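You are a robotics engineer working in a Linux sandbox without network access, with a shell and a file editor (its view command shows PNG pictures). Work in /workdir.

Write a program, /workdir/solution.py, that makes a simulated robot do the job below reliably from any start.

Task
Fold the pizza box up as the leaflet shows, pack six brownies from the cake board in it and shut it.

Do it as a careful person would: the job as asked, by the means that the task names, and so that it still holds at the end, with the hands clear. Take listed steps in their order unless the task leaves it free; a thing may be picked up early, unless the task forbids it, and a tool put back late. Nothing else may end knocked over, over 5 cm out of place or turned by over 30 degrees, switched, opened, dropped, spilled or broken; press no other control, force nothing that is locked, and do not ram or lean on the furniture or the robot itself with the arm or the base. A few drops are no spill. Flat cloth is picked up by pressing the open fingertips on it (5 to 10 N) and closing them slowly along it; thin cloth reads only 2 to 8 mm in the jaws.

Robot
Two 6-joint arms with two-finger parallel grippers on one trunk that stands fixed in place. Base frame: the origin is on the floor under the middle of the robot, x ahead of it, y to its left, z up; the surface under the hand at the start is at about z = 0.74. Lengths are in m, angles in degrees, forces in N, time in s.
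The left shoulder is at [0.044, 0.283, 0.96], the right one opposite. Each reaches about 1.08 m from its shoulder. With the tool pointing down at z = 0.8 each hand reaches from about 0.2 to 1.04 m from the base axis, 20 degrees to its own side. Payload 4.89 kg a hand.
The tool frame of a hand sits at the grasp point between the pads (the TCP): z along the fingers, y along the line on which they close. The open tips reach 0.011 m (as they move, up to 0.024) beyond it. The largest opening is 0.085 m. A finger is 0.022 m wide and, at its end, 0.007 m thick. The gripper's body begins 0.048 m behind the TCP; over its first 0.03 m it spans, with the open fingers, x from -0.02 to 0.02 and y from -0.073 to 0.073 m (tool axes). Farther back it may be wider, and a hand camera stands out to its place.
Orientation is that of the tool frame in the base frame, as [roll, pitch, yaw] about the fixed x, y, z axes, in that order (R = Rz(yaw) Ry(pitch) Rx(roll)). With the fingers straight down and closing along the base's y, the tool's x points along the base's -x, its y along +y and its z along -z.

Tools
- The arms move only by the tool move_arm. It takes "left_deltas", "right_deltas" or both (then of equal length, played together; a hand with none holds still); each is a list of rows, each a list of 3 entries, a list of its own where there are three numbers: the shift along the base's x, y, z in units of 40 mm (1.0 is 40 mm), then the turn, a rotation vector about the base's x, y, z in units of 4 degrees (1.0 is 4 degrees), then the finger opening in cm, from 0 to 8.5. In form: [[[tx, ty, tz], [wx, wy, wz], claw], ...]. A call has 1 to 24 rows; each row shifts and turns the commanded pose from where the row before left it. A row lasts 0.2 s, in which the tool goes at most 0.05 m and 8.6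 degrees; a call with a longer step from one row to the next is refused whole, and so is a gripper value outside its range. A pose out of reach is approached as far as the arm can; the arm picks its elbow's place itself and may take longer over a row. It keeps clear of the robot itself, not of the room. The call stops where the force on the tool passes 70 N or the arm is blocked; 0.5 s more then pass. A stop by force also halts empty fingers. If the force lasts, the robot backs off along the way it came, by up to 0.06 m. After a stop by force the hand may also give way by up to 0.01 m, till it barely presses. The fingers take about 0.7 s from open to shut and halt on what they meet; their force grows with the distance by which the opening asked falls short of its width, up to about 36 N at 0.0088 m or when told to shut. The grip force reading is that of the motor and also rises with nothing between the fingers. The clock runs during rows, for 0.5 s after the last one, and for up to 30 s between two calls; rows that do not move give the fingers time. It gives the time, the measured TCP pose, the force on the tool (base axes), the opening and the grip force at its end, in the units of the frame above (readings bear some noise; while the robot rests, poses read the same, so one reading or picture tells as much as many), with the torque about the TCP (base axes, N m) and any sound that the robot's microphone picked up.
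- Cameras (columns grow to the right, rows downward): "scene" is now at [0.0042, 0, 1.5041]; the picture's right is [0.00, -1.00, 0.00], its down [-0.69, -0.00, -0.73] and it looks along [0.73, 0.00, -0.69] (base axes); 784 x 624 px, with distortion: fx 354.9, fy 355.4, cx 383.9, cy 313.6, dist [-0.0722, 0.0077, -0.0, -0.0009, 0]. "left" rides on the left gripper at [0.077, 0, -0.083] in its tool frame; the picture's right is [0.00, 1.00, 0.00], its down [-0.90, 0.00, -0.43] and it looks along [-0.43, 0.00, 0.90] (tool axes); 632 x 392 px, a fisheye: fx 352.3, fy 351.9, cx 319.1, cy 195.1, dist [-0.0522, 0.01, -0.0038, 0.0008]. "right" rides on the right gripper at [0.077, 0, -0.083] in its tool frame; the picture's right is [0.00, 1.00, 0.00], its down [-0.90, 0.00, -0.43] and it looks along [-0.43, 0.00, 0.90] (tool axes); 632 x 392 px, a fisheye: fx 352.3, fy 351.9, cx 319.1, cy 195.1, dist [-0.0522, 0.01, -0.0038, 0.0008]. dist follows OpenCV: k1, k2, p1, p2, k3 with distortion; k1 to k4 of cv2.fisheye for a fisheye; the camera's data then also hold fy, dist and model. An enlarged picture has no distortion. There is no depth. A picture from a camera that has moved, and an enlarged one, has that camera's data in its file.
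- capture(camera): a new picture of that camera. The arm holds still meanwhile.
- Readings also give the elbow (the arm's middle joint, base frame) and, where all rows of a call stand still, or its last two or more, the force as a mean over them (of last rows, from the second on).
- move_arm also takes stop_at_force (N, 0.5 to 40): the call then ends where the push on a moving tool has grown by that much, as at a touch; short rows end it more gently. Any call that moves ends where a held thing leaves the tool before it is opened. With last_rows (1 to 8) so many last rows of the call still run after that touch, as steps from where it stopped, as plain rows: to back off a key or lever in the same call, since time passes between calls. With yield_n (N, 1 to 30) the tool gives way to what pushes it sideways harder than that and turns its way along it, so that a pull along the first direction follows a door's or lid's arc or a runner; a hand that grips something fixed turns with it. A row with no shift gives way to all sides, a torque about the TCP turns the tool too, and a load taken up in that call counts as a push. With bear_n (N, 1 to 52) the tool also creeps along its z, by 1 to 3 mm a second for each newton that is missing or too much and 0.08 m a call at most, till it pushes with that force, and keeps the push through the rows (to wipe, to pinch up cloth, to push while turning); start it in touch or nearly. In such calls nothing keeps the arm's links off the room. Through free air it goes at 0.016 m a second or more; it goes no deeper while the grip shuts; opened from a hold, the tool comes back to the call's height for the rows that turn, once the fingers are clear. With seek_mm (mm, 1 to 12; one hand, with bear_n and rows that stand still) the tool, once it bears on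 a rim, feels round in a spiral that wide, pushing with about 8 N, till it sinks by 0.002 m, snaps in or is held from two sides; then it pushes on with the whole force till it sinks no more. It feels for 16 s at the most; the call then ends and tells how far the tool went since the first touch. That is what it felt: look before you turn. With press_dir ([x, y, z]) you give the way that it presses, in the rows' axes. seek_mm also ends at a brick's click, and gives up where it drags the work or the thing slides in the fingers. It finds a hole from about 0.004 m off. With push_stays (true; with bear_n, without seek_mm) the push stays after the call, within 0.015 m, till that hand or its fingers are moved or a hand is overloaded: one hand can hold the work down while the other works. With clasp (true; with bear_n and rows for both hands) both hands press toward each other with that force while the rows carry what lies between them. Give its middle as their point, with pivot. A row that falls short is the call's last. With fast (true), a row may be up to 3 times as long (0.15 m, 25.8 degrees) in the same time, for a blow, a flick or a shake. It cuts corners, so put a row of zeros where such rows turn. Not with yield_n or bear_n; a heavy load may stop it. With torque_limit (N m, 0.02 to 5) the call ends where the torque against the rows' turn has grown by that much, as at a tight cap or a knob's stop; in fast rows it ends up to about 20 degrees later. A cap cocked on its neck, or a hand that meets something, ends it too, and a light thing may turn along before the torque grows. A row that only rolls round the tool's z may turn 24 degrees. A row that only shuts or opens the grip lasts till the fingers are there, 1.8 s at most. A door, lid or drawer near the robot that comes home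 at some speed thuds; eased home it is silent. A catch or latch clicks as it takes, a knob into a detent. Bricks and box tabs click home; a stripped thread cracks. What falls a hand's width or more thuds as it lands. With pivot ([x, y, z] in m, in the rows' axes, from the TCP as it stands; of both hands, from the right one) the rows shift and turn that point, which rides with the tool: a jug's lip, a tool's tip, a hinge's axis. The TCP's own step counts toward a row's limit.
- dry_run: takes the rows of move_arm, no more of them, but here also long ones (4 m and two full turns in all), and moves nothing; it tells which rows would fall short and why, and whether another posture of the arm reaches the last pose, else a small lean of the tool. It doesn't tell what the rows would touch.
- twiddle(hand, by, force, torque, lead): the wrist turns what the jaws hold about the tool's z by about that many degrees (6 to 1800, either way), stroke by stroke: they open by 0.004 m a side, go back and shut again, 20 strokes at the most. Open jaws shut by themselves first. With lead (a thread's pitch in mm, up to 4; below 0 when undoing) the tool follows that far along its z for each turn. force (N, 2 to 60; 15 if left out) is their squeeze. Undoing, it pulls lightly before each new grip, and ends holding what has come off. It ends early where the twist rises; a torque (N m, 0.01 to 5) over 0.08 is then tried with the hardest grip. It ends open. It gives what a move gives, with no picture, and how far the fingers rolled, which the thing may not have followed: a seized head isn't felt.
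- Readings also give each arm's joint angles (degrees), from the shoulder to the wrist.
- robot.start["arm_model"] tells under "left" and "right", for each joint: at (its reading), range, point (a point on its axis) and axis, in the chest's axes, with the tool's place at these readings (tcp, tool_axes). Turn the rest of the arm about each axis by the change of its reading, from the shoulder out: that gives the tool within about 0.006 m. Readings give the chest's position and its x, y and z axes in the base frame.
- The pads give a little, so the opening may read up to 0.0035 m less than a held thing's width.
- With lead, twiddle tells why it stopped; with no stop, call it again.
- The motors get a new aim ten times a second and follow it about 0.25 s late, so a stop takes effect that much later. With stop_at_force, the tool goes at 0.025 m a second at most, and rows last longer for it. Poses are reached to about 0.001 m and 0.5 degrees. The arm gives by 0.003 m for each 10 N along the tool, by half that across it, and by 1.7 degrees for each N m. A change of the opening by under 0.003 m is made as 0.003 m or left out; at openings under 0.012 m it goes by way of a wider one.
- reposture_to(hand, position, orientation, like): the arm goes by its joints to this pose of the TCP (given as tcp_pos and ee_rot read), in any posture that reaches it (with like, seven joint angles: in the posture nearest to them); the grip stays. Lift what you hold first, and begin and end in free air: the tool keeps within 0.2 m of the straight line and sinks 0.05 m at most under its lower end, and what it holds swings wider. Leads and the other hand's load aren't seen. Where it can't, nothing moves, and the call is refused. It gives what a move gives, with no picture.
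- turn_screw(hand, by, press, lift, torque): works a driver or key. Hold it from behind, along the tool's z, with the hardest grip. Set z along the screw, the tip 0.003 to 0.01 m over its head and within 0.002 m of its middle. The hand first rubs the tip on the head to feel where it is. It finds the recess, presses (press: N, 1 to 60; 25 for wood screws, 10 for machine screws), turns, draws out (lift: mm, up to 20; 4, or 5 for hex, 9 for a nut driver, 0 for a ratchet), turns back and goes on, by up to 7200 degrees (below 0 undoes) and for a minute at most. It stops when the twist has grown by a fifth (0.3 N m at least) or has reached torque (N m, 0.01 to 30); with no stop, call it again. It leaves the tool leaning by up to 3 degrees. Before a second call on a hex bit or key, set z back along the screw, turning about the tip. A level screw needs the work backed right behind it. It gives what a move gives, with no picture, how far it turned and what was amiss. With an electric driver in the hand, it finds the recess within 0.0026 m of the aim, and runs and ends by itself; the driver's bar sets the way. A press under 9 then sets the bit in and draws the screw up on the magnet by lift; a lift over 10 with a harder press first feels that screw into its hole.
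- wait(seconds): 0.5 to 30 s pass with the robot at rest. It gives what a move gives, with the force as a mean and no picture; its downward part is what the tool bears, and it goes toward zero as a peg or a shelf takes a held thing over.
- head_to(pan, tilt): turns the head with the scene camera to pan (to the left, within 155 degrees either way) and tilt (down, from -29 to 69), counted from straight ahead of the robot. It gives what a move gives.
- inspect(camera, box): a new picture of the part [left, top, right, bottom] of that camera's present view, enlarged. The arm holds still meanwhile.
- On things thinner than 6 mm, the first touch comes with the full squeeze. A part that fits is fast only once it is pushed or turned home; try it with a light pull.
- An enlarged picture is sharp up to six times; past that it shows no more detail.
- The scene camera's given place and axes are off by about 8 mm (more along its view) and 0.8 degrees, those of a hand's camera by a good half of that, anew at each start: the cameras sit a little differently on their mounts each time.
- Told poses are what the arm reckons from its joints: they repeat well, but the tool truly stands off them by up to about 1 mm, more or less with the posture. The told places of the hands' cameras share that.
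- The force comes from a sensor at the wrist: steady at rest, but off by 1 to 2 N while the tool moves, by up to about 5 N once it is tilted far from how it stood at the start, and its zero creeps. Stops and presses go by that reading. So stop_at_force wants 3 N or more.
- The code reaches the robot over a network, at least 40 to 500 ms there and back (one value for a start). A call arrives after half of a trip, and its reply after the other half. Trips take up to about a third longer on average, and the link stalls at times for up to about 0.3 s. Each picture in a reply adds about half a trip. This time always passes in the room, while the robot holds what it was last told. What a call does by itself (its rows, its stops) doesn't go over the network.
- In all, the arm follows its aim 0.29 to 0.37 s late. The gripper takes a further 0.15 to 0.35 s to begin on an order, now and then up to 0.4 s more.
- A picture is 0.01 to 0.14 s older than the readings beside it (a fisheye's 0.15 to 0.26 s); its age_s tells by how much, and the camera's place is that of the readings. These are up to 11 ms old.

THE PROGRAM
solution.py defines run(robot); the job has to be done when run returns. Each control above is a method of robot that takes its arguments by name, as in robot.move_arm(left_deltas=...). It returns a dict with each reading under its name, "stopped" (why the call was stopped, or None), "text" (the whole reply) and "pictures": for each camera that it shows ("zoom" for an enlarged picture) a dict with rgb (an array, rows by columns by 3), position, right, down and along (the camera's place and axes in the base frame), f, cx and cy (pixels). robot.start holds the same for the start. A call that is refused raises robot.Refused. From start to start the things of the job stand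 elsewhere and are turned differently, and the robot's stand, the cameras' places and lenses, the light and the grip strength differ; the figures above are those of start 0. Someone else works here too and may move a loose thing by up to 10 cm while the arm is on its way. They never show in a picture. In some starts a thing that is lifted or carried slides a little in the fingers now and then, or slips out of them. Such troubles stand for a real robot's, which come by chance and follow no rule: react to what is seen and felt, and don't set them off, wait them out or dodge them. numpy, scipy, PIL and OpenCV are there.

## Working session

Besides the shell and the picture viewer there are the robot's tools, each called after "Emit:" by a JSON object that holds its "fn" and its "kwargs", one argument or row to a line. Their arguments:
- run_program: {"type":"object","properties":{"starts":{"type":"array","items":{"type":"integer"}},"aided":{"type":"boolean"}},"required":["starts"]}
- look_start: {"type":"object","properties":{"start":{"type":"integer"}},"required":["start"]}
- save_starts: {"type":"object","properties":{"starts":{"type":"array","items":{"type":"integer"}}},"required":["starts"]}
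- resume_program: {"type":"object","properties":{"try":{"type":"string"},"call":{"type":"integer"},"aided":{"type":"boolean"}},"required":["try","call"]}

Start 0 reads:
clock: 0.0
left_tcp_pos: [0.636, 0.218, 0.9897]
left_ee_rot: [-180.0, 0.0, -180.0]
left_ft_force: [0.0, 0.0, 0.0]
left_moment: [0.0, 0.0, 0.0]
left_grip_width: 0.0853
left_finger_force: 0.1
left_joint angles: [6.7, 17.4, 0.0, 92.5, 110.0, 90.0, 6.7]
left_elbow: [0.1849, 0.3979, 1.365]
right_tcp_pos: [0.6708, -0.3596, 1.0594]
right_ee_rot: [-179.8, 0.1, -179.9]
right_ft_force: [0.0, 0.0, 0.0]
right_moment: [0.0, 0.0, 0.0]
right_grip_width: 0.0853
right_finger_force: 0.0
right_joint angles: [-6.9, 15.4, 0.0, 84.7, 100.1, 90.2, -7.0]
right_elbow: [0.173, -0.4269, 1.3699]
chest position: [0.0, -0.0, 0.9601]
chest axes: [[1.0, 0.0004, 0.0], [-0.0004, 1.0, 0.0], [0.0, 0.0, 1.0]]
head pan, tilt: [0.0, 43.4]
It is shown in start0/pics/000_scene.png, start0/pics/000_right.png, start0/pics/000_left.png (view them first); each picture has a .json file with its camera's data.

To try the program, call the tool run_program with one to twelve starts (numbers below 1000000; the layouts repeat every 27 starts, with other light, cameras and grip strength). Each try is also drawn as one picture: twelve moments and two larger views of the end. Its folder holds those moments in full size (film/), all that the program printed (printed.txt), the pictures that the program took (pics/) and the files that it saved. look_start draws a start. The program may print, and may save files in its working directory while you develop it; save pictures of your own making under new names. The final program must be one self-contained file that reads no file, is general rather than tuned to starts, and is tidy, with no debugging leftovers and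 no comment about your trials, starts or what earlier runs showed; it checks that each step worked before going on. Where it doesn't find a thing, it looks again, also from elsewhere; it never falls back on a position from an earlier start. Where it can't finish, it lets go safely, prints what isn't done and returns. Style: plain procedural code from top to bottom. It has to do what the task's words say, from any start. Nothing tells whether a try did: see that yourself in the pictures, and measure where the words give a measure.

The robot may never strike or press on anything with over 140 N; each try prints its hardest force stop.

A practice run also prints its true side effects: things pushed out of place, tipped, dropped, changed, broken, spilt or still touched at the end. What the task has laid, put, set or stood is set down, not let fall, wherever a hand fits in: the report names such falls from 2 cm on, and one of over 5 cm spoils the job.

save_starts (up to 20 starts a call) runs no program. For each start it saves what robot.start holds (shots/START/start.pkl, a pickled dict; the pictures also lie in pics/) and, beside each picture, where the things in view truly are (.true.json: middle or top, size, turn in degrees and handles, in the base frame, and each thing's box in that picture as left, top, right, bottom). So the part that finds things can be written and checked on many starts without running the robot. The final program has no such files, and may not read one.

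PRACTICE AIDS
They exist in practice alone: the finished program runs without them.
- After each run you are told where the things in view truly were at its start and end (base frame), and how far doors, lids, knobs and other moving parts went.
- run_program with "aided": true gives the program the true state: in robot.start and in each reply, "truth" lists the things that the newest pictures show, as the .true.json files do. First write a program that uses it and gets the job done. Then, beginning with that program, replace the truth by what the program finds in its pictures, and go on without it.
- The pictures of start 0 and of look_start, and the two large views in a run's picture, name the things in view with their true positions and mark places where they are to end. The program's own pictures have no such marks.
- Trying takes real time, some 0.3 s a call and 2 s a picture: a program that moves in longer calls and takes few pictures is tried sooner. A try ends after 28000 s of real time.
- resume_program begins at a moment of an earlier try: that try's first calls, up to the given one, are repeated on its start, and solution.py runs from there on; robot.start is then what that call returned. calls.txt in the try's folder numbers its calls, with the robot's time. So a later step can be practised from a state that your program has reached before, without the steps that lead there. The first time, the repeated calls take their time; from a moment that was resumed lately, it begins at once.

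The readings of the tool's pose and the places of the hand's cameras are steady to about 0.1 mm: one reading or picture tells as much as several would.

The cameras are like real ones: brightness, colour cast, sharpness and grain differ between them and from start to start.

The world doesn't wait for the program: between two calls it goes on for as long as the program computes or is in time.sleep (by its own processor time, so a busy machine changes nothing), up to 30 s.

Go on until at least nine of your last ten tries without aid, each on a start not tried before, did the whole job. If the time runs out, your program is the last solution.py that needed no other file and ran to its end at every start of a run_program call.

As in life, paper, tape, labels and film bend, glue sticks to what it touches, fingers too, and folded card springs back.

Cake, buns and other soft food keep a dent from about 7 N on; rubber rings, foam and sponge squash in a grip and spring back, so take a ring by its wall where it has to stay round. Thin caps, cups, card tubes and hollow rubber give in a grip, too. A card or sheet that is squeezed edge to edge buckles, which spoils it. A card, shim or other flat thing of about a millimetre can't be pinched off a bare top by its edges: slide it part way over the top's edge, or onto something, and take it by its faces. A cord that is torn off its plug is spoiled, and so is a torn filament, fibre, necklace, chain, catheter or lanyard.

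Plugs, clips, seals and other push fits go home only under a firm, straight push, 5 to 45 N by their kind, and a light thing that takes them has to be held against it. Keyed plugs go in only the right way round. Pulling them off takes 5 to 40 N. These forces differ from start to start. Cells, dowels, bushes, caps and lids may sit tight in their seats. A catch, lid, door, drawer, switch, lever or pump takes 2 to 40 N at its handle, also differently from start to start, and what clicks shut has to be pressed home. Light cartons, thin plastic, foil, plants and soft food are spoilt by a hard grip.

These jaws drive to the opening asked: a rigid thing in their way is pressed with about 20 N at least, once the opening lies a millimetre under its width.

```bash
cd /workdir; ls -laR . | head -50; cat start0/pics/*.json; nproc; free -g; python3 -V
```

```text
.:
total 16
drwxr-xr-x  4 agent agent 4096 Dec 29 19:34 .
drwxr-xr-x 22 root  root  4096 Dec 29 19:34 ..
drwxr-xr-x  2 agent agent 4096 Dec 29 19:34 pics
drwxr-xr-x  3 agent agent 4096 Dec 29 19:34 start0

./pics:
total 8
drwxr-xr-x 2 agent agent 4096 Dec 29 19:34 .
drwxr-xr-x 4 agent agent 4096 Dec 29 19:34 ..

./start0:
total 12
drwxr-xr-x 3 agent agent 4096 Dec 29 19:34 .
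drwxr-xr-x 4 agent agent 4096 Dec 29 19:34 ..
drwxr-xr-x 2 agent agent 4096 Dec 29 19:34 pics

./start0/pics:
total 1416
drwxr-xr-x 2 agent agent   4096 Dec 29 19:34 .
drwxr-xr-x 3 agent agent   4096 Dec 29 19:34 ..
-rw-r--r-- 1 agent agent    266 Jan  1  1970 000_left.json
-rw-r--r-- 1 agent agent 365357 Jan  1  1970 000_left.png
-rw-r--r-- 1 agent agent    271 Jan  1  1970 000_right.json
-rw-r--r-- 1 agent agent 370663 Jan  1  1970 000_right.png
-rw-r--r-- 1 agent agent    267 Jan  1  1970 000_scene.json
-rw-r--r-- 1 agent agent 685964 Jan  1  1970 000_scene.png
{"position": [0.5587, 0.2175, 1.0728], "right": [-0.0009, 1.0, 0.0014], "down": [0.9028, 0.0002, 0.43], "along": [0.43, 0.0016, -0.9028], "f": 352.3, "cx": 319.1, "cy": 195.1, "fy": 351.9, "dist": [-0.0522, 0.01, -0.0038, 0.0008], "model": "fisheye", "age_s": 0.179}{"position": [0.5941, -0.3594, 1.1415], "right": [-0.0028, 1.0, -0.0025], "down": [0.9025, 0.0035, 0.4307], "along": [0.4307, -0.001, -0.9025], "f": 352.3, "cx": 319.1, "cy": 195.1, "fy": 351.9, "dist": [-0.0522, 0.01, -0.0038, 0.0008], "model": "fisheye", "age_s": 0.23}{"position": [0.0042, 0.0, 1.5041], "right": [0.0006, -1.0, 0.0], "down": [-0.687, -0.0004, -0.7267], "along": [0.7267, 0.0004, -0.687], "f": 354.9, "cx": 383.9, "cy": 313.6, "fy": 355.4, "dist": [-0.0722, 0.0077, -0.0, -0.0009, 0], "model": "radial", "age_s": 0.031}2
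               total        used        free      shared  buff/cache   available
Mem:               3           0           3           0           0           3
Swap:              0           0           0
Python 3.13.15
```

View /workdir/start0/pics/000_scene.png

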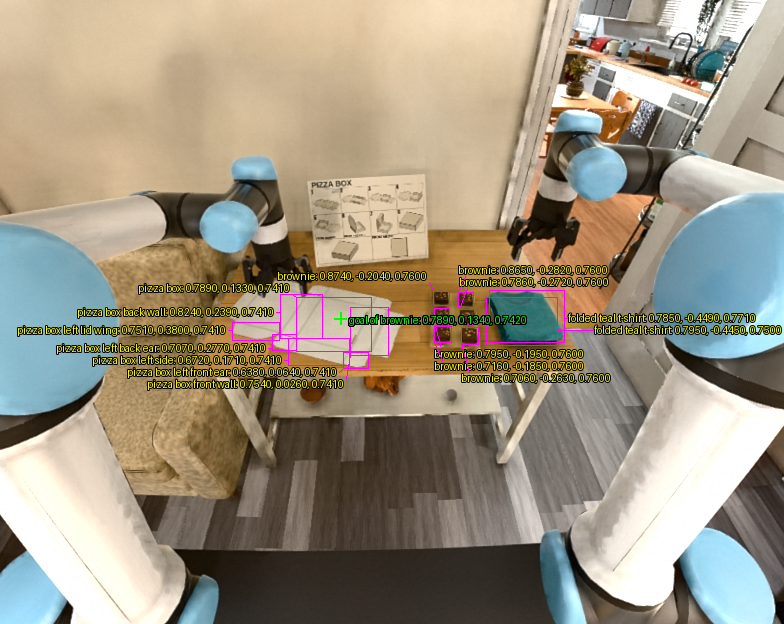

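View /workdir/start0/pics/000_left.png

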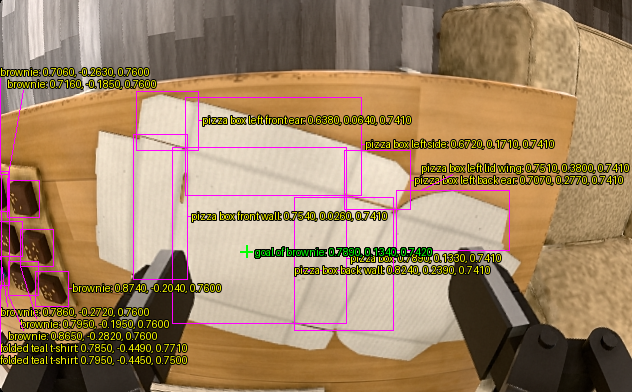

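View /workdir/start0/pics/000_right.png

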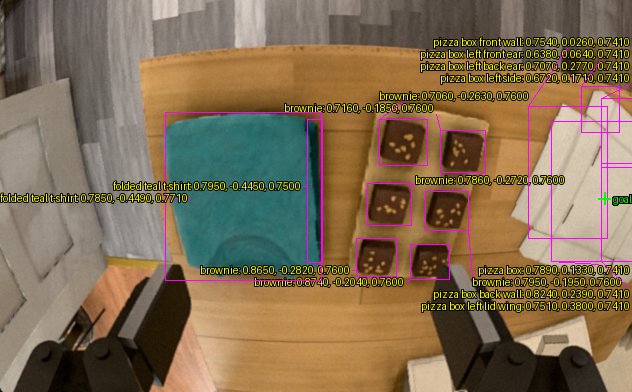

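Emit:
{"fn": "save_starts", "kwargs": {
  "starts": [0,1,2,3,4,5,6,7,8,9,10,11,12,13,14,15,16,17,18,19]
}}

```text
shots/0: start.pkl, pics/000_scene.true.json, pics/000_right.true.json, pics/000_left.true.json
shots/1: start.pkl, pics/000_scene.true.json, pics/000_right.true.json, pics/000_left.true.json
shots/2: start.pkl, pics/000_scene.true.json, pics/000_right.true.json, pics/000_left.true.json
shots/3: start.pkl, pics/000_scene.true.json, pics/000_right.true.json, pics/000_left.true.json
shots/4: start.pkl, pics/000_scene.true.json, pics/000_right.true.json, pics/000_left.true.json
shots/5: start.pkl, pics/000_scene.true.json, pics/000_right.true.json, pics/000_left.true.json
shots/6: start.pkl, pics/000_scene.true.json, pics/000_right.true.json, pics/000_left.true.json
shots/7: start.pkl, pics/000_scene.true.json, pics/000_right.true.json, pics/000_left.true.json
shots/8: start.pkl, pics/000_scene.true.json, pics/000_right.true.json, pics/000_left.true.json
shots/9: start.pkl, pics/000_scene.true.json, pics/000_right.true.json, pics/000_left.true.json
shots/10: start.pkl, pics/000_scene.true.json, pics/000_right.true.json, pics/000_left.true.json
shots/11: start.pkl, pics/000_scene.true.json, pics/000_right.true.json, pics/000_left.true.json
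shots/12: start.pkl, pics/000_scene.true.json, pics/000_right.true.json, pics/000_left.true.json
shots/13: start.pkl, pics/000_scene.true.json, pics/000_right.true.json, pics/000_left.true.json
shots/14: start.pkl, pics/000_scene.true.json, pics/000_right.true.json, pics/000_left.true.json
shots/15: start.pkl, pics/000_scene.true.json, pics/000_right.true.json, pics/000_left.true.json
shots/16: start.pkl, pics/000_scene.true.json, pics/000_right.true.json, pics/000_left.true.json
shots/17: start.pkl, pics/000_scene.true.json, pics/000_right.true.json, pics/000_left.true.json
shots/18: start.pkl, pics/000_scene.true.json, pics/000_right.true.json, pics/000_left.true.json
shots/19: start.pkl, pics/000_scene.true.json, pics/000_right.true.json, pics/000_left.true.json
```

Emit:
{"fn": "save_starts", "kwargs": {
  "starts": [20,21,22,23,24,25,26]
}}

```text
shots/20: start.pkl, pics/000_scene.true.json, pics/000_right.true.json, pics/000_left.true.json
shots/21: start.pkl, pics/000_scene.true.json, pics/000_right.true.json, pics/000_left.true.json
shots/22: start.pkl, pics/000_scene.true.json, pics/000_right.true.json, pics/000_left.true.json
shots/23: start.pkl, pics/000_scene.true.json, pics/000_right.true.json, pics/000_left.true.json
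shots/24: start.pkl, pics/000_scene.true.json, pics/000_right.true.json, pics/000_left.true.json
shots/25: start.pkl, pics/000_scene.true.json, pics/000_right.true.json, pics/000_left.true.json
shots/26: start.pkl, pics/000_scene.true.json, pics/000_right.true.json, pics/000_left.true.json
```

```bash
cd /workdir; ls shots/0 shots/0/pics; cat shots/0/pics/000_scene.true.json; echo; python3 -c "
import pickle
d=pickle.load(open('shots/0/start.pkl','rb'))
for k,v in d.items():
    if k=='pictures':
        for c in v: print(c,{a:(b if a!='rgb' else b.shape) for a,b in v[c].items()})
    else: print(k,repr(v))
"; pip list 2>/dev/null
```

```text
shots/0:
pics
start.pkl

shots/0/pics:
000_left.json
000_left.png
000_left.true.json
000_right.json
000_right.png
000_right.true.json
000_scene.json
000_scene.png
000_scene.true.json
{"time_s": 0.0, "things": [{"name": "pizza box", "centre": [0.789, 0.133, 0.741], "size": [0.192, 0.171, 0.002], "yaw": -18.0, "tilt": 0, "foot_top_z": [0.74, 0.742], "box": [296, 297, 371, 351]}, {"name": "brownie", "centre": [0.786, -0.272, 0.76], "size": [0.044, 0.044, 0.02], "yaw": -98.0, "tilt": 0, "foot_top_z": [0.75, 0.77], "box": [459, 309, 475, 324]}, {"name": "pizza box inside", "top": [0.789, 0.134, 0.742], "size": [0.166, 0.136], "yaw": -18.0}, {"name": "brownie", "centre": [0.795, -0.195, 0.76], "size": [0.044, 0.044, 0.02], "yaw": -97.0, "tilt": 0, "foot_top_z": [0.75, 0.77], "box": [434, 308, 449, 322]}, {"name": "brownie", "centre": [0.716, -0.185, 0.76], "size": [0.044, 0.044, 0.02], "yaw": -93.0, "tilt": 0, "foot_top_z": [0.75, 0.77], "box": [434, 326, 451, 342]}, {"name": "brownie", "centre": [0.874, -0.204, 0.76], "size": [0.044, 0.044, 0.02], "yaw": -93.0, "tilt": 0, "foot_top_z": [0.75, 0.77], "box": [433, 291, 449, 305]}, {"name":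 "brownie", "centre": [0.706, -0.263, 0.76], "size": [0.044, 0.044, 0.02], "yaw": -99.0, "tilt": 0, "foot_top_z": [0.75, 0.77], "box": [461, 327, 478, 344]}, {"name": "brownie", "centre": [0.865, -0.282, 0.76], "size": [0.044, 0.044, 0.02], "yaw": -97.0, "tilt": 0, "foot_top_z": [0.75, 0.77], "box": [458, 292, 473, 307]}, {"name": "pizza box left side", "centre": [0.672, 0.171, 0.741], "moves": "turns", "axis": [0.31, 0.95, 0.0], "pivot": [0.698, 0.163, 0.741], "now": 0.0, "shut_open": [90.0, 0.0], "box": [288, 338, 349, 365]}, {"name": "pizza box left back ear", "centre": [0.707, 0.277, 0.741], "handles": [[0.724, 0.294, 0.741]], "moves": "turns", "axis": [0.95, -0.31, 0.0], "pivot": [0.698, 0.25, 0.741], "now": 0.0, "shut_open": [90.0, 0.0], "box": [272, 334, 296, 350]}, {"name": "pizza box left front ear", "centre": [0.638, 0.064, 0.741], "handles": [[0.641, 0.039, 0.741]], "moves": "turns", "axis": [-0.95, 0.31, 0.0], "pivot": [0.646, 0.092, 0.741], "now": -0.0, "shut_open": [90.0, 0.0], "box": [343, 352, 368, 368]}, {"name": "pizza box back wall", "centre": [0.824, 0.239, 0.741], "moves": "turns", "axis": [0.95, -0.31, 0.0], "pivot": [0.816, 0.214, 0.741], "now": -0.0, "shut_open": [90.0, 0.0], "box": [280, 294, 322, 338]}, {"name": "pizza box left lid wing", "centre": [0.751, 0.38, 0.741], "handles": [[0.739, 0.397, 0.741]], "moves": "turns", "axis": [0.31, 0.95, 0.0], "pivot": [0.77, 0.37, 0.741], "now": 0.0, "shut_open": [90.0, 0.0], "box": [232, 322, 279, 340]}, {"name": "folded teal t-shirt", "centre": [0.785, -0.449, 0.771], "size": [0.189, 0.229, 0.021], "yaw": -89.0, "tilt": 0, "foot_top_z": [0.761, 0.782], "box": [489, 290, 564, 342]}, {"name": "pizza box front wall", "centre": [0.754, 0.026, 0.741], "moves": "turns", "axis": [-0.95, 0.31, 0.0], "pivot": [0.762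, 0.051, 0.741], "now": -0.0, "shut_open": [90.0, 0.0], "box": [350, 307, 388, 355]}, {"name": "folded teal t-shirt", "centre": [0.795, -0.445, 0.75], "size": [0.189, 0.229, 0.021], "yaw": -91.0, "tilt": 0, "foot_top_z": [0.738, 0.762], "box": [486, 297, 557, 345]}]}
stopped None
text 'clock: 0.0\nleft_tcp_pos: [0.636, 0.218, 0.9897]\nleft_ee_rot: [-180.0, 0.0, -180.0]\nleft_ft_force: [0.0, 0.0, 0.0]\nleft_moment: [0.0, 0.0, 0.0]\nleft_grip_width: 0.0853\nleft_finger_force: 0.1\nleft_joint angles: [6.7, 17.4, 0.0, 92.5, 110.0, 90.0, 6.7]\nleft_elbow: [0.1849, 0.3979, 1.365]\nright_tcp_pos: [0.6708, -0.3596, 1.0594]\nright_ee_rot: [-179.8, 0.1, -179.9]\nright_ft_force: [0.0, 0.0, 0.0]\nright_moment: [0.0, 0.0, 0.0]\nright_grip_width: 0.0853\nright_finger_force: 0.0\nright_joint angles: [-6.9, 15.4, 0.0, 84.7, 100.1, 90.2, -7.0]\nright_elbow: [0.173, -0.4269, 1.3699]\nchest position: [0.0, -0.0, 0.9601]\nchest axes: [[1.0, 0.0004, 0.0], [-0.0004, 1.0, 0.0], [0.0, 0.0, 1.0]]\nhead pan, tilt: [0.0, 43.4]'
clock 0.0
left_tcp_pos [0.636, 0.218, 0.9897]
left_ee_rot [-180.0, 0.0, -180.0]
left_ft_force [0.0, 0.0, 0.0]
left_moment [0.0, 0.0, 0.0]
left_grip_width 0.0853
left_finger_force 0.1
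left_joint angles [6.7, 17.4, 0.0, 92.5, 110.0, 90.0, 6.7]
left_elbow [0.1849, 0.3979, 1.365]
right_tcp_pos [0.6708, -0.3596, 1.0594]
right_ee_rot [-179.8, 0.1, -179.9]
right_ft_force [0.0, 0.0, 0.0]
right_moment [0.0, 0.0, 0.0]
right_grip_width 0.0853
right_finger_force 0.0
right_joint angles [-6.9, 15.4, 0.0, 84.7, 100.1, 90.2, -7.0]
right_elbow [0.173, -0.4269, 1.3699]
chest position [0.0, -0.0, 0.9601]
chest axes [[1.0, 0.0004, 0.0], [-0.0004, 1.0, 0.0], [0.0, 0.0, 1.0]]
head pan, tilt [0.0, 43.4]
scene {'position': array([0.0042, 0.    , 1.5041]), 'right': array([ 6.e-04, -1.e+00,  0.e+00]), 'down': array([-6.870e-01, -4.000e-04, -7.267e-01]), 'along': array([ 7.267e-01,  4.000e-04, -6.870e-01]), 'f': 354.9, 'cx': 383.9, 'cy': 313.6, 'fy': 355.4, 'dist': array([-0.0722,  0.0077, -0.    , -0.0009,  0.    ]), 'model': 'radial', 'age_s': 0.031, 'rgb': (624, 784, 3)}
right {'position': array([ 0.5941, -0.3594,  1.1415]), 'right': array([-0.0028,  1.    , -0.0025]), 'down': array([0.9025, 0.0035, 0.4307]), 'along': array([ 0.4307, -0.001 , -0.9025]), 'f': 352.3, 'cx': 319.1, 'cy': 195.1, 'fy': 351.9, 'dist': array([-0.0522,  0.01  , -0.0038,  0.0008]), 'model': 'fisheye', 'age_s': 0.23, 'rgb': (392, 632, 3)}
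left {'position': array([0.5587, 0.2175, 1.0728]), 'right': array([-9.0e-04,  1.0e+00,  1.4e-03]), 'down': array([9.028e-01, 2.000e-04, 4.300e-01]), 'along': array([ 0.43  ,  0.0016, -0.9028]), 'f': 352.3, 'cx': 319.1, 'cy': 195.1, 'fy': 351.9, 'dist': array([-0.0522,  0.01  , -0.0038,  0.0008]), 'model': 'fisheye', 'age_s': 0.179, 'rgb': (392, 632, 3)}
arm_model {'left': {'at': [6.7, 17.43, 0.0, 92.52, 109.96, 90.01, 6.71], 'range': [[-170.0, 170.0], [-95.0, 112.0], [0.0, 0.0], [2.0, 164.0], [-66.0, 273.0], [-170.0, 170.0], [-175.0, 175.0]], 'point': [[0.06, 0.42, 0.0], [0.0439, 0.2829, 0.0], [0.0439, 0.2829, 0.0], [0.1856, 0.3982, 0.4055], [0.5516, 0.3552, 0.2717], [0.5368, 0.2291, 0.2717], [0.6361, 0.2174, 0.1717]], 'axis': [[0.0, 0.0, -1.0], [0.1167, 0.9932, 0.0], [0.0, 0.0, 0.0], [0.1167, 0.9932, 0.0], [-0.1167, -0.9932, 0.0], [0.9932, -0.1167, 0.0002], [-0.0002, -0.0001, 1.0]], 'slides': [False, False, False, False, False, False, False], 'tcp': [0.6361, 0.2174, 0.0297], 'tool_axes': [[-1.0, -0.0002, -0.0002], [-0.0002, 1.0, 0.0001], [0.0002, 0.0001, -1.0]]}, 'right': {'at': [-6.91, 15.36, 0.0, 84.71, 100.15, 90.19, -7.03], 'range': [[-170.0, 170.0], [-95.0, 112.0], [0.0, 0.0], [2.0, 164.0], [-66.0, 273.0], [-170.0, 170.0], [-175.0, 175.0]], 'point': [[0.06, -0.42, 0.0], [0.0766, -0.283, 0.0], [0.0766, -0.283, 0.0], [0.1726, -0.4266, 0.4098], [0.5558, -0.473, 0.3413], [0.5711, -0.3469, 0.3413], [0.6704, -0.3593, 0.2414]], 'axis': [[0.0, 0.0, 1.0], [0.1203, 0.9927, 0.0], [0.0, 0.0, 0.0], [0.1203, 0.9927, 0.0], [-0.1203, -0.9927, 0.0], [-0.9927, 0.1203, -0.0014], [0.001, -0.0035, -1.0]], 'slides': [False, False, False, False, False, False, False], 'tcp': [0.6706, -0.3598, 0.0994], 'tool_axes': [[-1.0, -0.0022, -0.001], [-0.0022, 1.0, -0.0035], [0.001, -0.0035, -1.0]]}}
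```

View /workdir/shots/0/pics/000_scene.png

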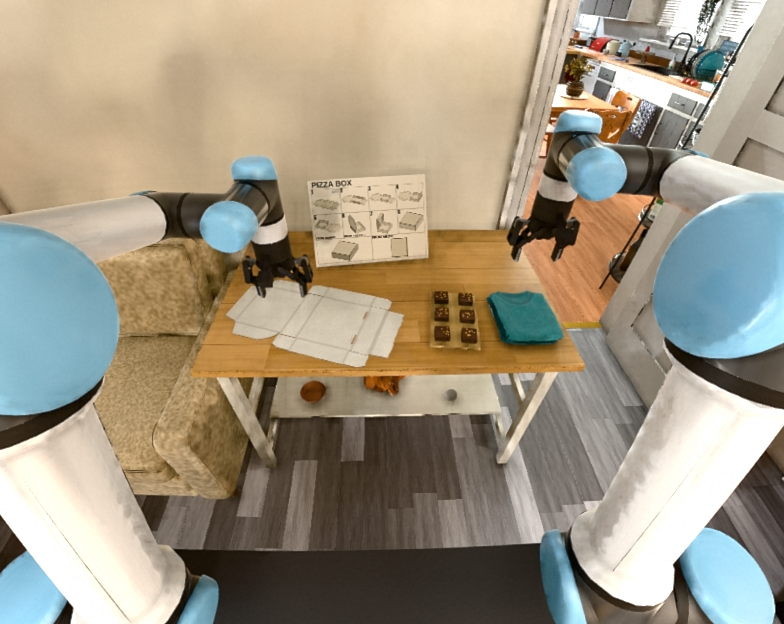

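```bash
cd /workdir; cat > solution.py <<'E'
import numpy as np
from PIL import Image
def run(robot):
    print(robot.start.keys())
    import json
    if 'truth' in robot.start: print(json.dumps(robot.start['truth']))
    for i,b in enumerate([[300,168,436,272],[305,175,375,235],[365,172,435,232],[305,215,375,270],[365,215,435,270],[220,270,410,375],[340,290,415,370],[220,270,320,350]]):
        r=robot.inspect(camera='scene',box=b)
        print(r['text'])
        p=r['pictures']['zoom']
        print({a:(b if a!='rgb' else b.shape) for a,b in p.items()})
E
python3 - <<'E'
import json,glob
for s in range(27):
    names=set()
    for c in ('scene',):
        t=json.load(open(f'/workdir/shots/{s}/pics/000_{c}.true.json'))['things']
    print(s,[ (x['centre'],x['size'],x['yaw']) for x in t if x['name']=='pizza box'], [(x['size']) for x in t if x['name']=='pizza box inside'], [ (x['size']) for x in t if x['name']=='brownie'][:1], sum(x['name']=='brownie' for x in t), set(x['name'] for x in t if not x['name'].startswith('pizza') and x['name']!='brownie'))
E
```

```text
0 [([0.789, 0.133, 0.741], [0.192, 0.171, 0.002], -18.0)] [[0.166, 0.136]] [[0.044, 0.044, 0.02]] 6 {'folded teal t-shirt'}
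1 [([0.798, 0.13, 0.741], [0.192, 0.171, 0.002], 15.0)] [[0.166, 0.136]] [[0.044, 0.044, 0.02]] 6 {'cake board', 'folded teal t-shirt'}
2 [([0.821, 0.238, 0.741], [0.192, 0.171, 0.002], 27.0)] [[0.166, 0.136]] [[0.044, 0.044, 0.02]] 6 {'folded teal t-shirt'}
3 [([0.75, 0.19, 0.741], [0.192, 0.171, 0.002], 8.0)] [[0.166, 0.136]] [[0.044, 0.044, 0.02]] 6 {'cake board', 'folded teal t-shirt'}
4 [([0.784, 0.187, 0.741], [0.192, 0.171, 0.002], 7.0)] [[0.166, 0.136]] [[0.044, 0.044, 0.02]] 6 {'folded teal t-shirt'}
5 [([0.81, 0.323, 0.741], [0.192, 0.171, 0.002], 11.0)] [[0.166, 0.136]] [[0.044, 0.044, 0.02]] 6 {'cake board', 'folded teal t-shirt'}
6 [([0.77, 0.167, 0.741], [0.192, 0.171, 0.002], -30.0)] [[0.166, 0.136]] [[0.044, 0.044, 0.02]] 6 {'cake board', 'folded teal t-shirt'}
7 [([0.785, 0.186, 0.741], [0.192, 0.171, 0.002], -14.0)] [[0.166, 0.136]] [[0.044, 0.044, 0.02]] 6 {'folded teal t-shirt'}
8 [([0.667, 0.219, 0.741], [0.192, 0.171, 0.002], -3.0)] [[0.166, 0.136]] [[0.044, 0.044, 0.02]] 6 set()
9 [([0.837, 0.196, 0.741], [0.192, 0.171, 0.002], -13.0)] [[0.166, 0.136]] [[0.044, 0.044, 0.02]] 6 {'cake board', 'folded teal t-shirt'}
10 [([0.83, 0.274, 0.741], [0.192, 0.171, 0.002], -21.0)] [[0.166, 0.136]] [[0.044, 0.044, 0.02]] 6 {'folded teal t-shirt'}
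11 [([0.865, 0.185, 0.741], [0.192, 0.171, 0.002], 24.0)] [[0.166, 0.136]] [[0.044, 0.044, 0.02]] 6 {'cake board', 'folded teal t-shirt'}
12 [([0.699, 0.172, 0.741], [0.192, 0.171, 0.002], -23.0)] [[0.166, 0.136]] [[0.044, 0.044, 0.02]] 6 {'cake board', 'folded teal t-shirt'}
13 [([0.805, 0.135, 0.741], [0.192, 0.171, 0.002], 18.0)] [[0.166, 0.136]] [[0.044, 0.044, 0.02]] 6 {'cake board', 'folded teal t-shirt'}
14 [([0.772, 0.221, 0.741], [0.192, 0.171, 0.002], 9.0)] [[0.166, 0.136]] [[0.044, 0.044, 0.02]] 6 {'cake board', 'folded teal t-shirt'}
15 [([0.767, 0.212, 0.741], [0.192, 0.171, 0.002], -4.0)] [[0.166, 0.136]] [[0.044, 0.044, 0.02]] 6 {'folded teal t-shirt'}
16 [([0.794, 0.219, 0.741], [0.192, 0.171, 0.002], -14.0)] [[0.166, 0.136]] [[0.044, 0.044, 0.02]] 6 {'cake board', 'folded teal t-shirt'}
17 [([0.728, 0.15, 0.741], [0.192, 0.171, 0.002], -46.0)] [[0.166, 0.136]] [[0.044, 0.044, 0.02]] 6 {'folded teal t-shirt'}
18 [([0.729, 0.154, 0.741], [0.192, 0.171, 0.002], -11.0)] [[0.166, 0.136]] [[0.044, 0.044, 0.02]] 6 set()
19 [([0.793, 0.179, 0.741], [0.192, 0.171, 0.002], 5.0)] [[0.166, 0.136]] [[0.044, 0.044, 0.02]] 6 {'folded teal t-shirt'}
20 [([0.763, 0.224, 0.741], [0.192, 0.171, 0.002], 30.0)] [[0.166, 0.136]] [[0.044, 0.044, 0.02]] 6 {'folded teal t-shirt'}
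21 [([0.819, 0.272, 0.741], [0.192, 0.171, 0.002], 29.0)] [[0.166, 0.136]] [[0.044, 0.044, 0.02]] 6 {'folded teal t-shirt'}
22 [([0.731, 0.206, 0.741], [0.192, 0.171, 0.002], -11.0)] [[0.166, 0.136]] [[0.044, 0.044, 0.02]] 6 {'cake board', 'folded teal t-shirt'}
23 [([0.834, 0.172, 0.741], [0.192, 0.171, 0.002], 20.0)] [[0.166, 0.136]] [[0.044, 0.044, 0.02]] 6 set()
24 [([0.811, 0.152, 0.741], [0.192, 0.171, 0.002], -6.0)] [[0.166, 0.136]] [[0.044, 0.044, 0.02]] 6 set()
25 [([0.786, 0.216, 0.741], [0.192, 0.171, 0.002], -21.0)] [[0.166, 0.136]] [[0.044, 0.044, 0.02]] 6 {'cake board', 'folded teal t-shirt'}
26 [([0.799, 0.249, 0.741], [0.192, 0.171, 0.002], 10.0)] [[0.166, 0.136]] [[0.044, 0.044, 0.02]] 6 {'folded teal t-shirt'}
```

Emit:
{"fn": "run_program", "kwargs": {
  "starts": [0],
  "aided": true
}}

```text
start 0: the program ran to its end; ended at 3 s after 8 calls; force stops 0; side effects: none; picture: runs/003_start0/film.png
truly, at the start (base frame, m): pizza box middle [0.789, 0.133, 0.741], turned -18.0 degrees; brownie middle [0.786, -0.272, 0.76], turned -98.0 degrees; pizza box inside top [0.789, 0.134, 0.742], turned -18.0 degrees; brownie middle [0.795, -0.195, 0.76], turned -97.0 degrees; brownie middle [0.716, -0.185, 0.76], turned -93.0 degrees; brownie middle [0.874, -0.204, 0.76], turned -93.0 degrees; brownie middle [0.706, -0.263, 0.76], turned -99.0 degrees; brownie middle [0.865, -0.282, 0.76], turned -97.0 degrees; pizza box left side middle [0.672, 0.171, 0.741], turned to 0.0 degrees (shut 90.0, open 0.0); pizza box left back ear middle [0.707, 0.277, 0.741], turned to 0.0 degrees (shut 90.0, open 0.0); pizza box left front ear middle [0.638, 0.064, 0.741], turned to -0.0 degrees (shut 90.0, open 0.0); pizza box back wall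 middle [0.824, 0.239, 0.741], turned to -0.0 degrees (shut 90.0, open 0.0); pizza box left lid wing middle [0.751, 0.38, 0.741], turned to 0.0 degrees (shut 90.0, open 0.0); folded teal t-shirt middle [0.785, -0.449, 0.771], turned -89.0 degrees; pizza box front wall middle [0.754, 0.026, 0.741], turned to -0.0 degrees (shut 90.0, open 0.0); folded teal t-shirt middle [0.795, -0.445, 0.75], turned -91.0 degrees
truly, at the end (base frame, m): pizza box middle [0.789, 0.133, 0.741], turned -18.0 degrees; brownie middle [0.786, -0.272, 0.76], turned -98.0 degrees; pizza box inside top [0.789, 0.134, 0.742], turned -18.0 degrees; brownie middle [0.795, -0.195, 0.76], turned -97.0 degrees; brownie middle [0.716, -0.185, 0.76], turned -93.0 degrees; brownie middle [0.874, -0.204, 0.76], turned -93.0 degrees; brownie middle [0.706, -0.263, 0.76], turned -99.0 degrees; brownie middle [0.865, -0.282, 0.76], turned -97.0 degrees; pizza box left side middle [0.672, 0.171, 0.741], turned to 0.0 degrees (shut 90.0, open 0.0); pizza box left back ear middle [0.707, 0.277, 0.741], turned to 0.0 degrees (shut 90.0, open 0.0); pizza box left front ear middle [0.638, 0.064, 0.741], turned to -0.0 degrees (shut 90.0, open 0.0); pizza box back wall middle [0.824, 0.239, 0.741], turned to -0.0 degrees (shut 90.0, open 0.0); pizza box left lid wing middle [0.751, 0.38, 0.741], turned to 0.0 degrees (shut 90.0, open 0.0); folded teal t-shirt middle [0.785, -0.449, 0.771], turned -89.0 degrees; pizza box front wall middle [0.754, 0.026, 0.741], turned to -0.0 degrees (shut 90.0, open 0.0); folded teal t-shirt middle [0.795, -0.445, 0.75], turned -91.0 degrees
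truly, parts that move: pizza box left side turns from 90 (shut) to 0 (open) degrees: 0 at the start, 0 to 0 on the way, 0 at the end; pizza box left back ear turns from 90 (shut) to 0 (open) degrees: 0 at the start, 0 to 0 on the way, 0 at the end; pizza box left front ear turns from 90 (shut) to 0 (open) degrees: -0 at the start, -0 to -0 on the way, -0 at the end; pizza box back wall turns from 90 (shut) to 0 (open) degrees: -0 at the start, -0 to -0 on the way, -0 at the end; pizza box left lid wing turns from 90 (shut) to 0 (open) degrees: 0 at the start, 0 to 0 on the way, 0 at the end; pizza box front wall turns from 90 (shut) to 0 (open) degrees: -0 at the start, -0 to -0 on the way, -0 at the end
 1.5041e+00]), 'right': array([ 2.e-04, -1.e+00,  0.e+00]), 'down': array([-6.870e-01, -1.000e-04, -7.267e-01]), 'along': array([ 7.267e-01,  2.000e-04, -6.870e-01]), 'f': 2015.5, 'cx': 483.6, 'cy': 852.6, 'age_s': 0.034, 'rgb': (630, 784, 3)}
10.22 times; it has an f, cx and cy of its own
{'position': array([0.0042, 0.    , 1.5041]), 'right': array([ 2.e-04, -1.e+00,  0.e+00]), 'down': array([-6.870e-01, -1.000e-04, -7.266e-01]), 'along': array([ 7.266e-01,  2.000e-04, -6.870e-01]), 'f': 3626.2, 'cx': 846.3, 'cy': 1434.2, 'age_s': 0.023, 'rgb': (630, 784, 3)}
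10.25 times; it has an f, cx and cy of its own
{'position': array([0.0042, 0.    , 1.5041]), 'right': array([ 2.e-04, -1.e+00,  0.e+00]), 'down': array([-6.870e-01, -2.000e-04, -7.266e-01]), 'along': array([ 7.266e-01,  2.000e-04, -6.870e-01]), 'f': 3637.7, 'cx': 224.0, 'cy': 1468.7, 'age_s': 0.035, 'rgb': (630, 784, 3)}
11.11 times; it has an f, cx and cy of its own
{'position': array([0.0042, 0.    , 1.5041]), 'right': array([ 2.e-04, -1.e+00,  0.e+00]), 'down': array([-6.870e-01, -2.000e-04, -7.266e-01]), 'along': array([ 7.266e-01,  2.000e-04, -6.870e-01]), 'f': 3942.2, 'cx': 883.3, 'cy': 1108.5, 'age_s': 0.047, 'rgb': (630, 784, 3)}
11.12 times; it has an f, cx and cy of its own
{'position': array([0.0042, 0.    , 1.5041]), 'right': array([ 2.e-04, -1.e+00,  0.e+00]), 'down': array([-6.870e-01, -2.000e-04, -7.266e-01]), 'along': array([ 7.266e-01,  2.000e-04, -6.870e-01]), 'f': 3947.6, 'cx': 210.8, 'cy': 1108.5, 'age_s': 0.036, 'rgb': (630, 784, 3)}
4.07 times; it has an f, cx and cy of its own
{'position': array([0.0042, 0.    , 1.5041]), 'right': array([ 2.e-04, -1.e+00,  0.e+00]), 'down': array([-6.870e-01, -2.000e-04, -7.266e-01]), 'along': array([ 7.266e-01,  2.000e-04, -6.870e-01]), 'f': 1443.3, 'cx': 677.5, 'cy': 277.8, 'age_s': 0.035, 'rgb': (630, 784, 3)}
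7.86 times; it has an f, cx and cy of its own
{'position': array([0.0042, 0.    , 1.5041]), 'right': array([ 2.e-04, -1.e+00,  0.e+00]), 'down': array([-6.870e-01, -2.000e-04, -7.266e-01]), 'along': array([ 7.266e-01,  2.000e-04, -6.870e-01]), 'f': 2790.1, 'cx': 442.3, 'cy': 185.6, 'age_s': 0.034, 'rgb': (630, 784, 3)}
7.66 times; it has an f, cx and cy of its own
{'position': array([0.0042, 0.    , 1.5041]), 'right': array([ 2.e-04, -1.e+00,  0.e+00]), 'down': array([-6.870e-01, -2.000e-04, -7.266e-01]), 'along': array([ 7.266e-01,  2.000e-04, -6.870e-01]), 'f': 2718.0, 'cx': 1274.5, 'cy': 342.7, 'age_s': 0.036, 'rgb': (630, 784, 3)}
```

```bash
cd /workdir; ls -R runs/003_start0; head -c 3000 runs/003_start0/printed.txt | head -1; cat runs/003_start0/calls.txt
```

```text
runs/003_start0:
calls.txt
film
film.png
pics
printed.txt
solution.py

runs/003_start0/film:
00_0s.png
01_0s.png
02_0s.png
03_0s.png
04_0s.png
05_0s.png
06_3s.png
07_3s.png
08_3s.png
09_3s.png
10_3s.png
11_3s.png

runs/003_start0/pics:
000_left.json
000_left.png
000_right.json
000_right.png
000_scene.json
000_scene.png
001_zoom.json
001_zoom.png
002_zoom.json
002_zoom.png
003_zoom.json
003_zoom.png
004_zoom.json
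004_zoom.png
005_zoom.json
005_zoom.png
006_zoom.json
006_zoom.png
007_zoom.json
007_zoom.png
008_zoom.json
008_zoom.png
dict_keys(['stopped', 'text', 'clock', 'left_tcp_pos', 'left_ee_rot', 'left_ft_force', 'left_moment', 'left_grip_width', 'left_finger_force', 'left_joint angles', 'left_elbow', 'right_tcp_pos', 'right_ee_rot', 'right_ft_force', 'right_moment', 'right_grip_width', 'right_finger_force', 'right_joint angles', 'right_elbow', 'chest position', 'chest axes', 'head pan, tilt', 'truth', 'pictures', 'arm_model'])
1 0.2 s inspect
2 0.6 s inspect
3 0.9 s inspect
4 1.3 s inspect
5 1.7 s inspect
6 2.1 s inspect
7 2.5 s inspect
8 2.9 s inspect
```

View /workdir/runs/003_start0/pics/001_zoom.png

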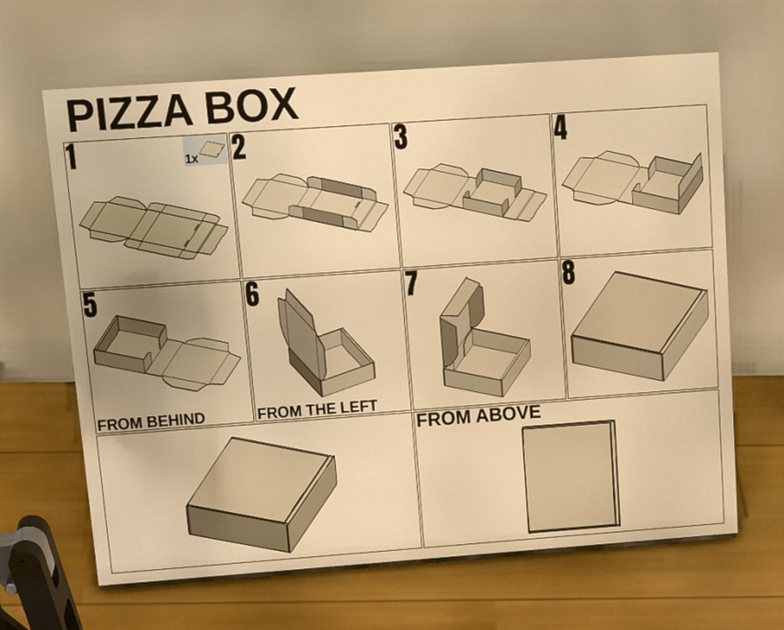

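View /workdir/runs/003_start0/pics/006_zoom.png

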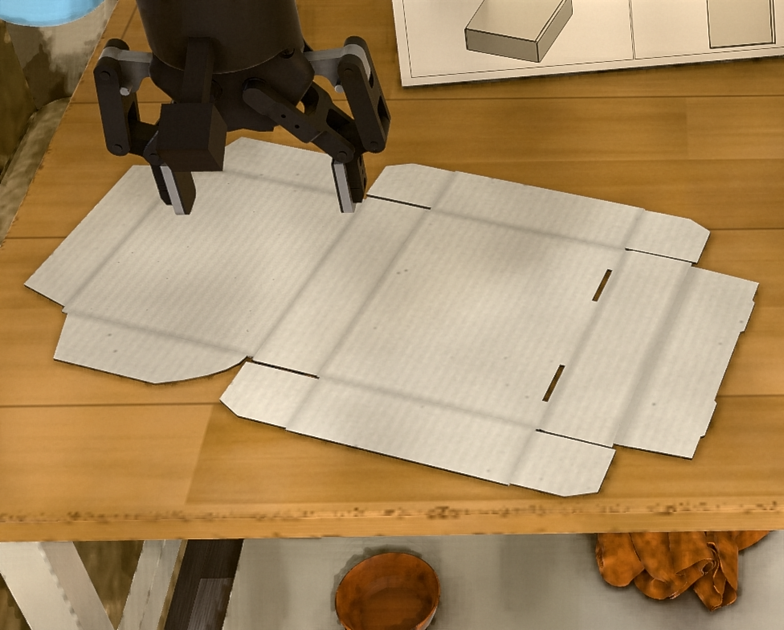

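View /workdir/runs/003_start0/film.png

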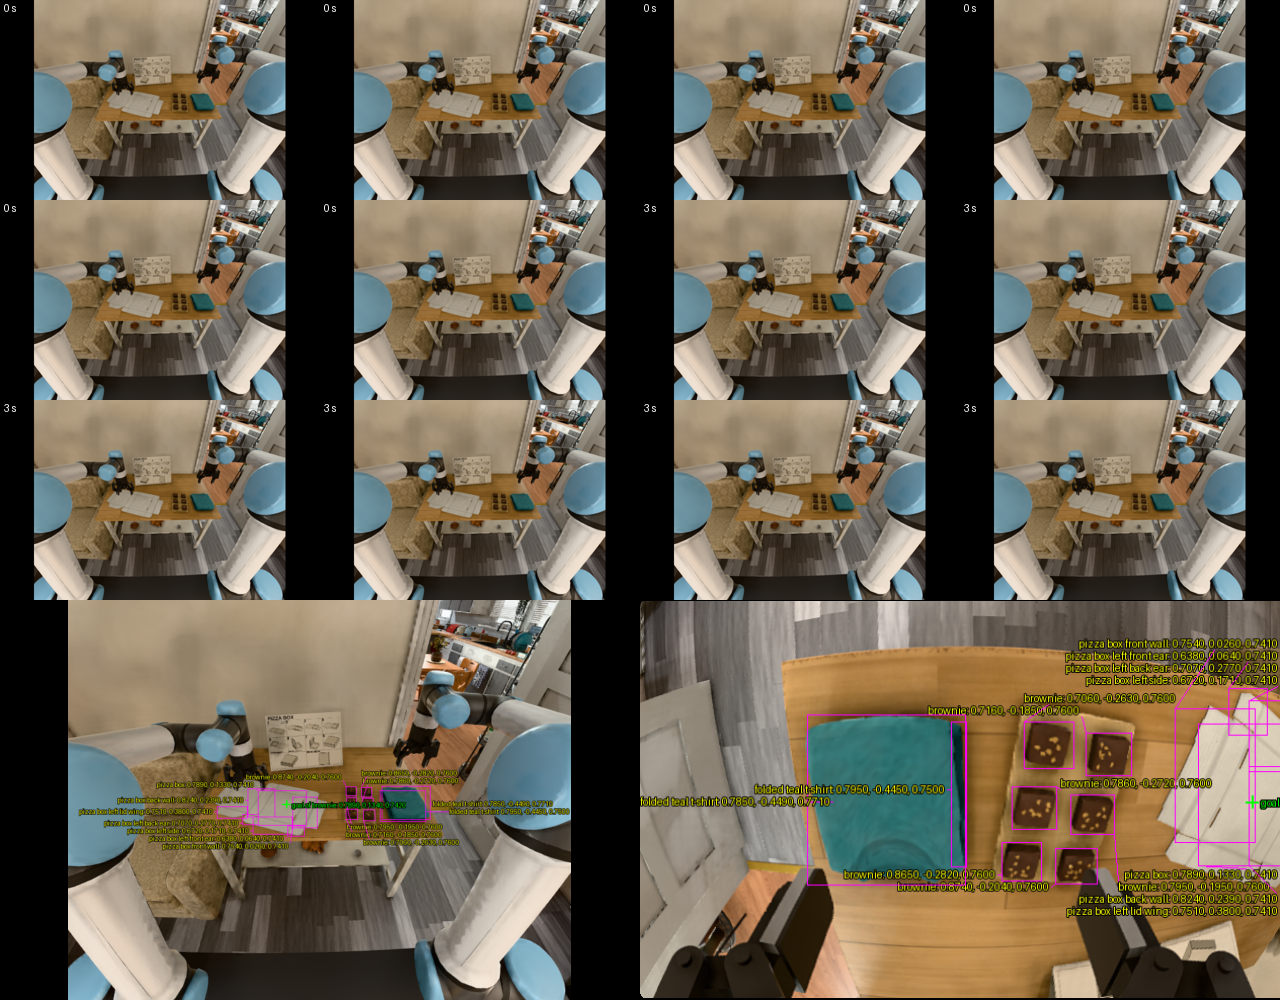

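```bash
cd /workdir; python3 -c "
from PIL import Image
ims=[Image.open(f'runs/003_start0/pics/00{i}_zoom.png') for i in (2,3,4,5)]
W=Image.new('RGB',(1568,1260))
for i,m in enumerate(ims): W.paste(m,((i%2)*784,(i//2)*630))
W.save('leaf.png')
ims=[Image.open(f'shots/{i}/pics/000_scene.png').crop((130,130,660,420)) for i in range(27)]
for k in range(3):
  W=Image.new('RGB',(530*3,290*3))
  for i,m in enumerate(ims[k*9:k*9+9]): W.paste(m,((i%3)*530,(i//3)*290))
  W.save(f'all{k}.png')
"; sed -n 2p runs/003_start0/printed.txt | python3 -c "
import json,sys
d=json.load(sys.stdin)
print(type(d))
for x in (d if isinstance(d,list) else d.items()): print(x['name'],end='; ')
"
```

```text
<class 'list'>
pizza box; brownie; pizza box inside; brownie; brownie; brownie; brownie; brownie; pizza box left side; pizza box left back ear; pizza box left front ear; pizza box back wall; pizza box left lid wing; folded teal t-shirt; pizza box front wall; folded teal t-shirt; 
```

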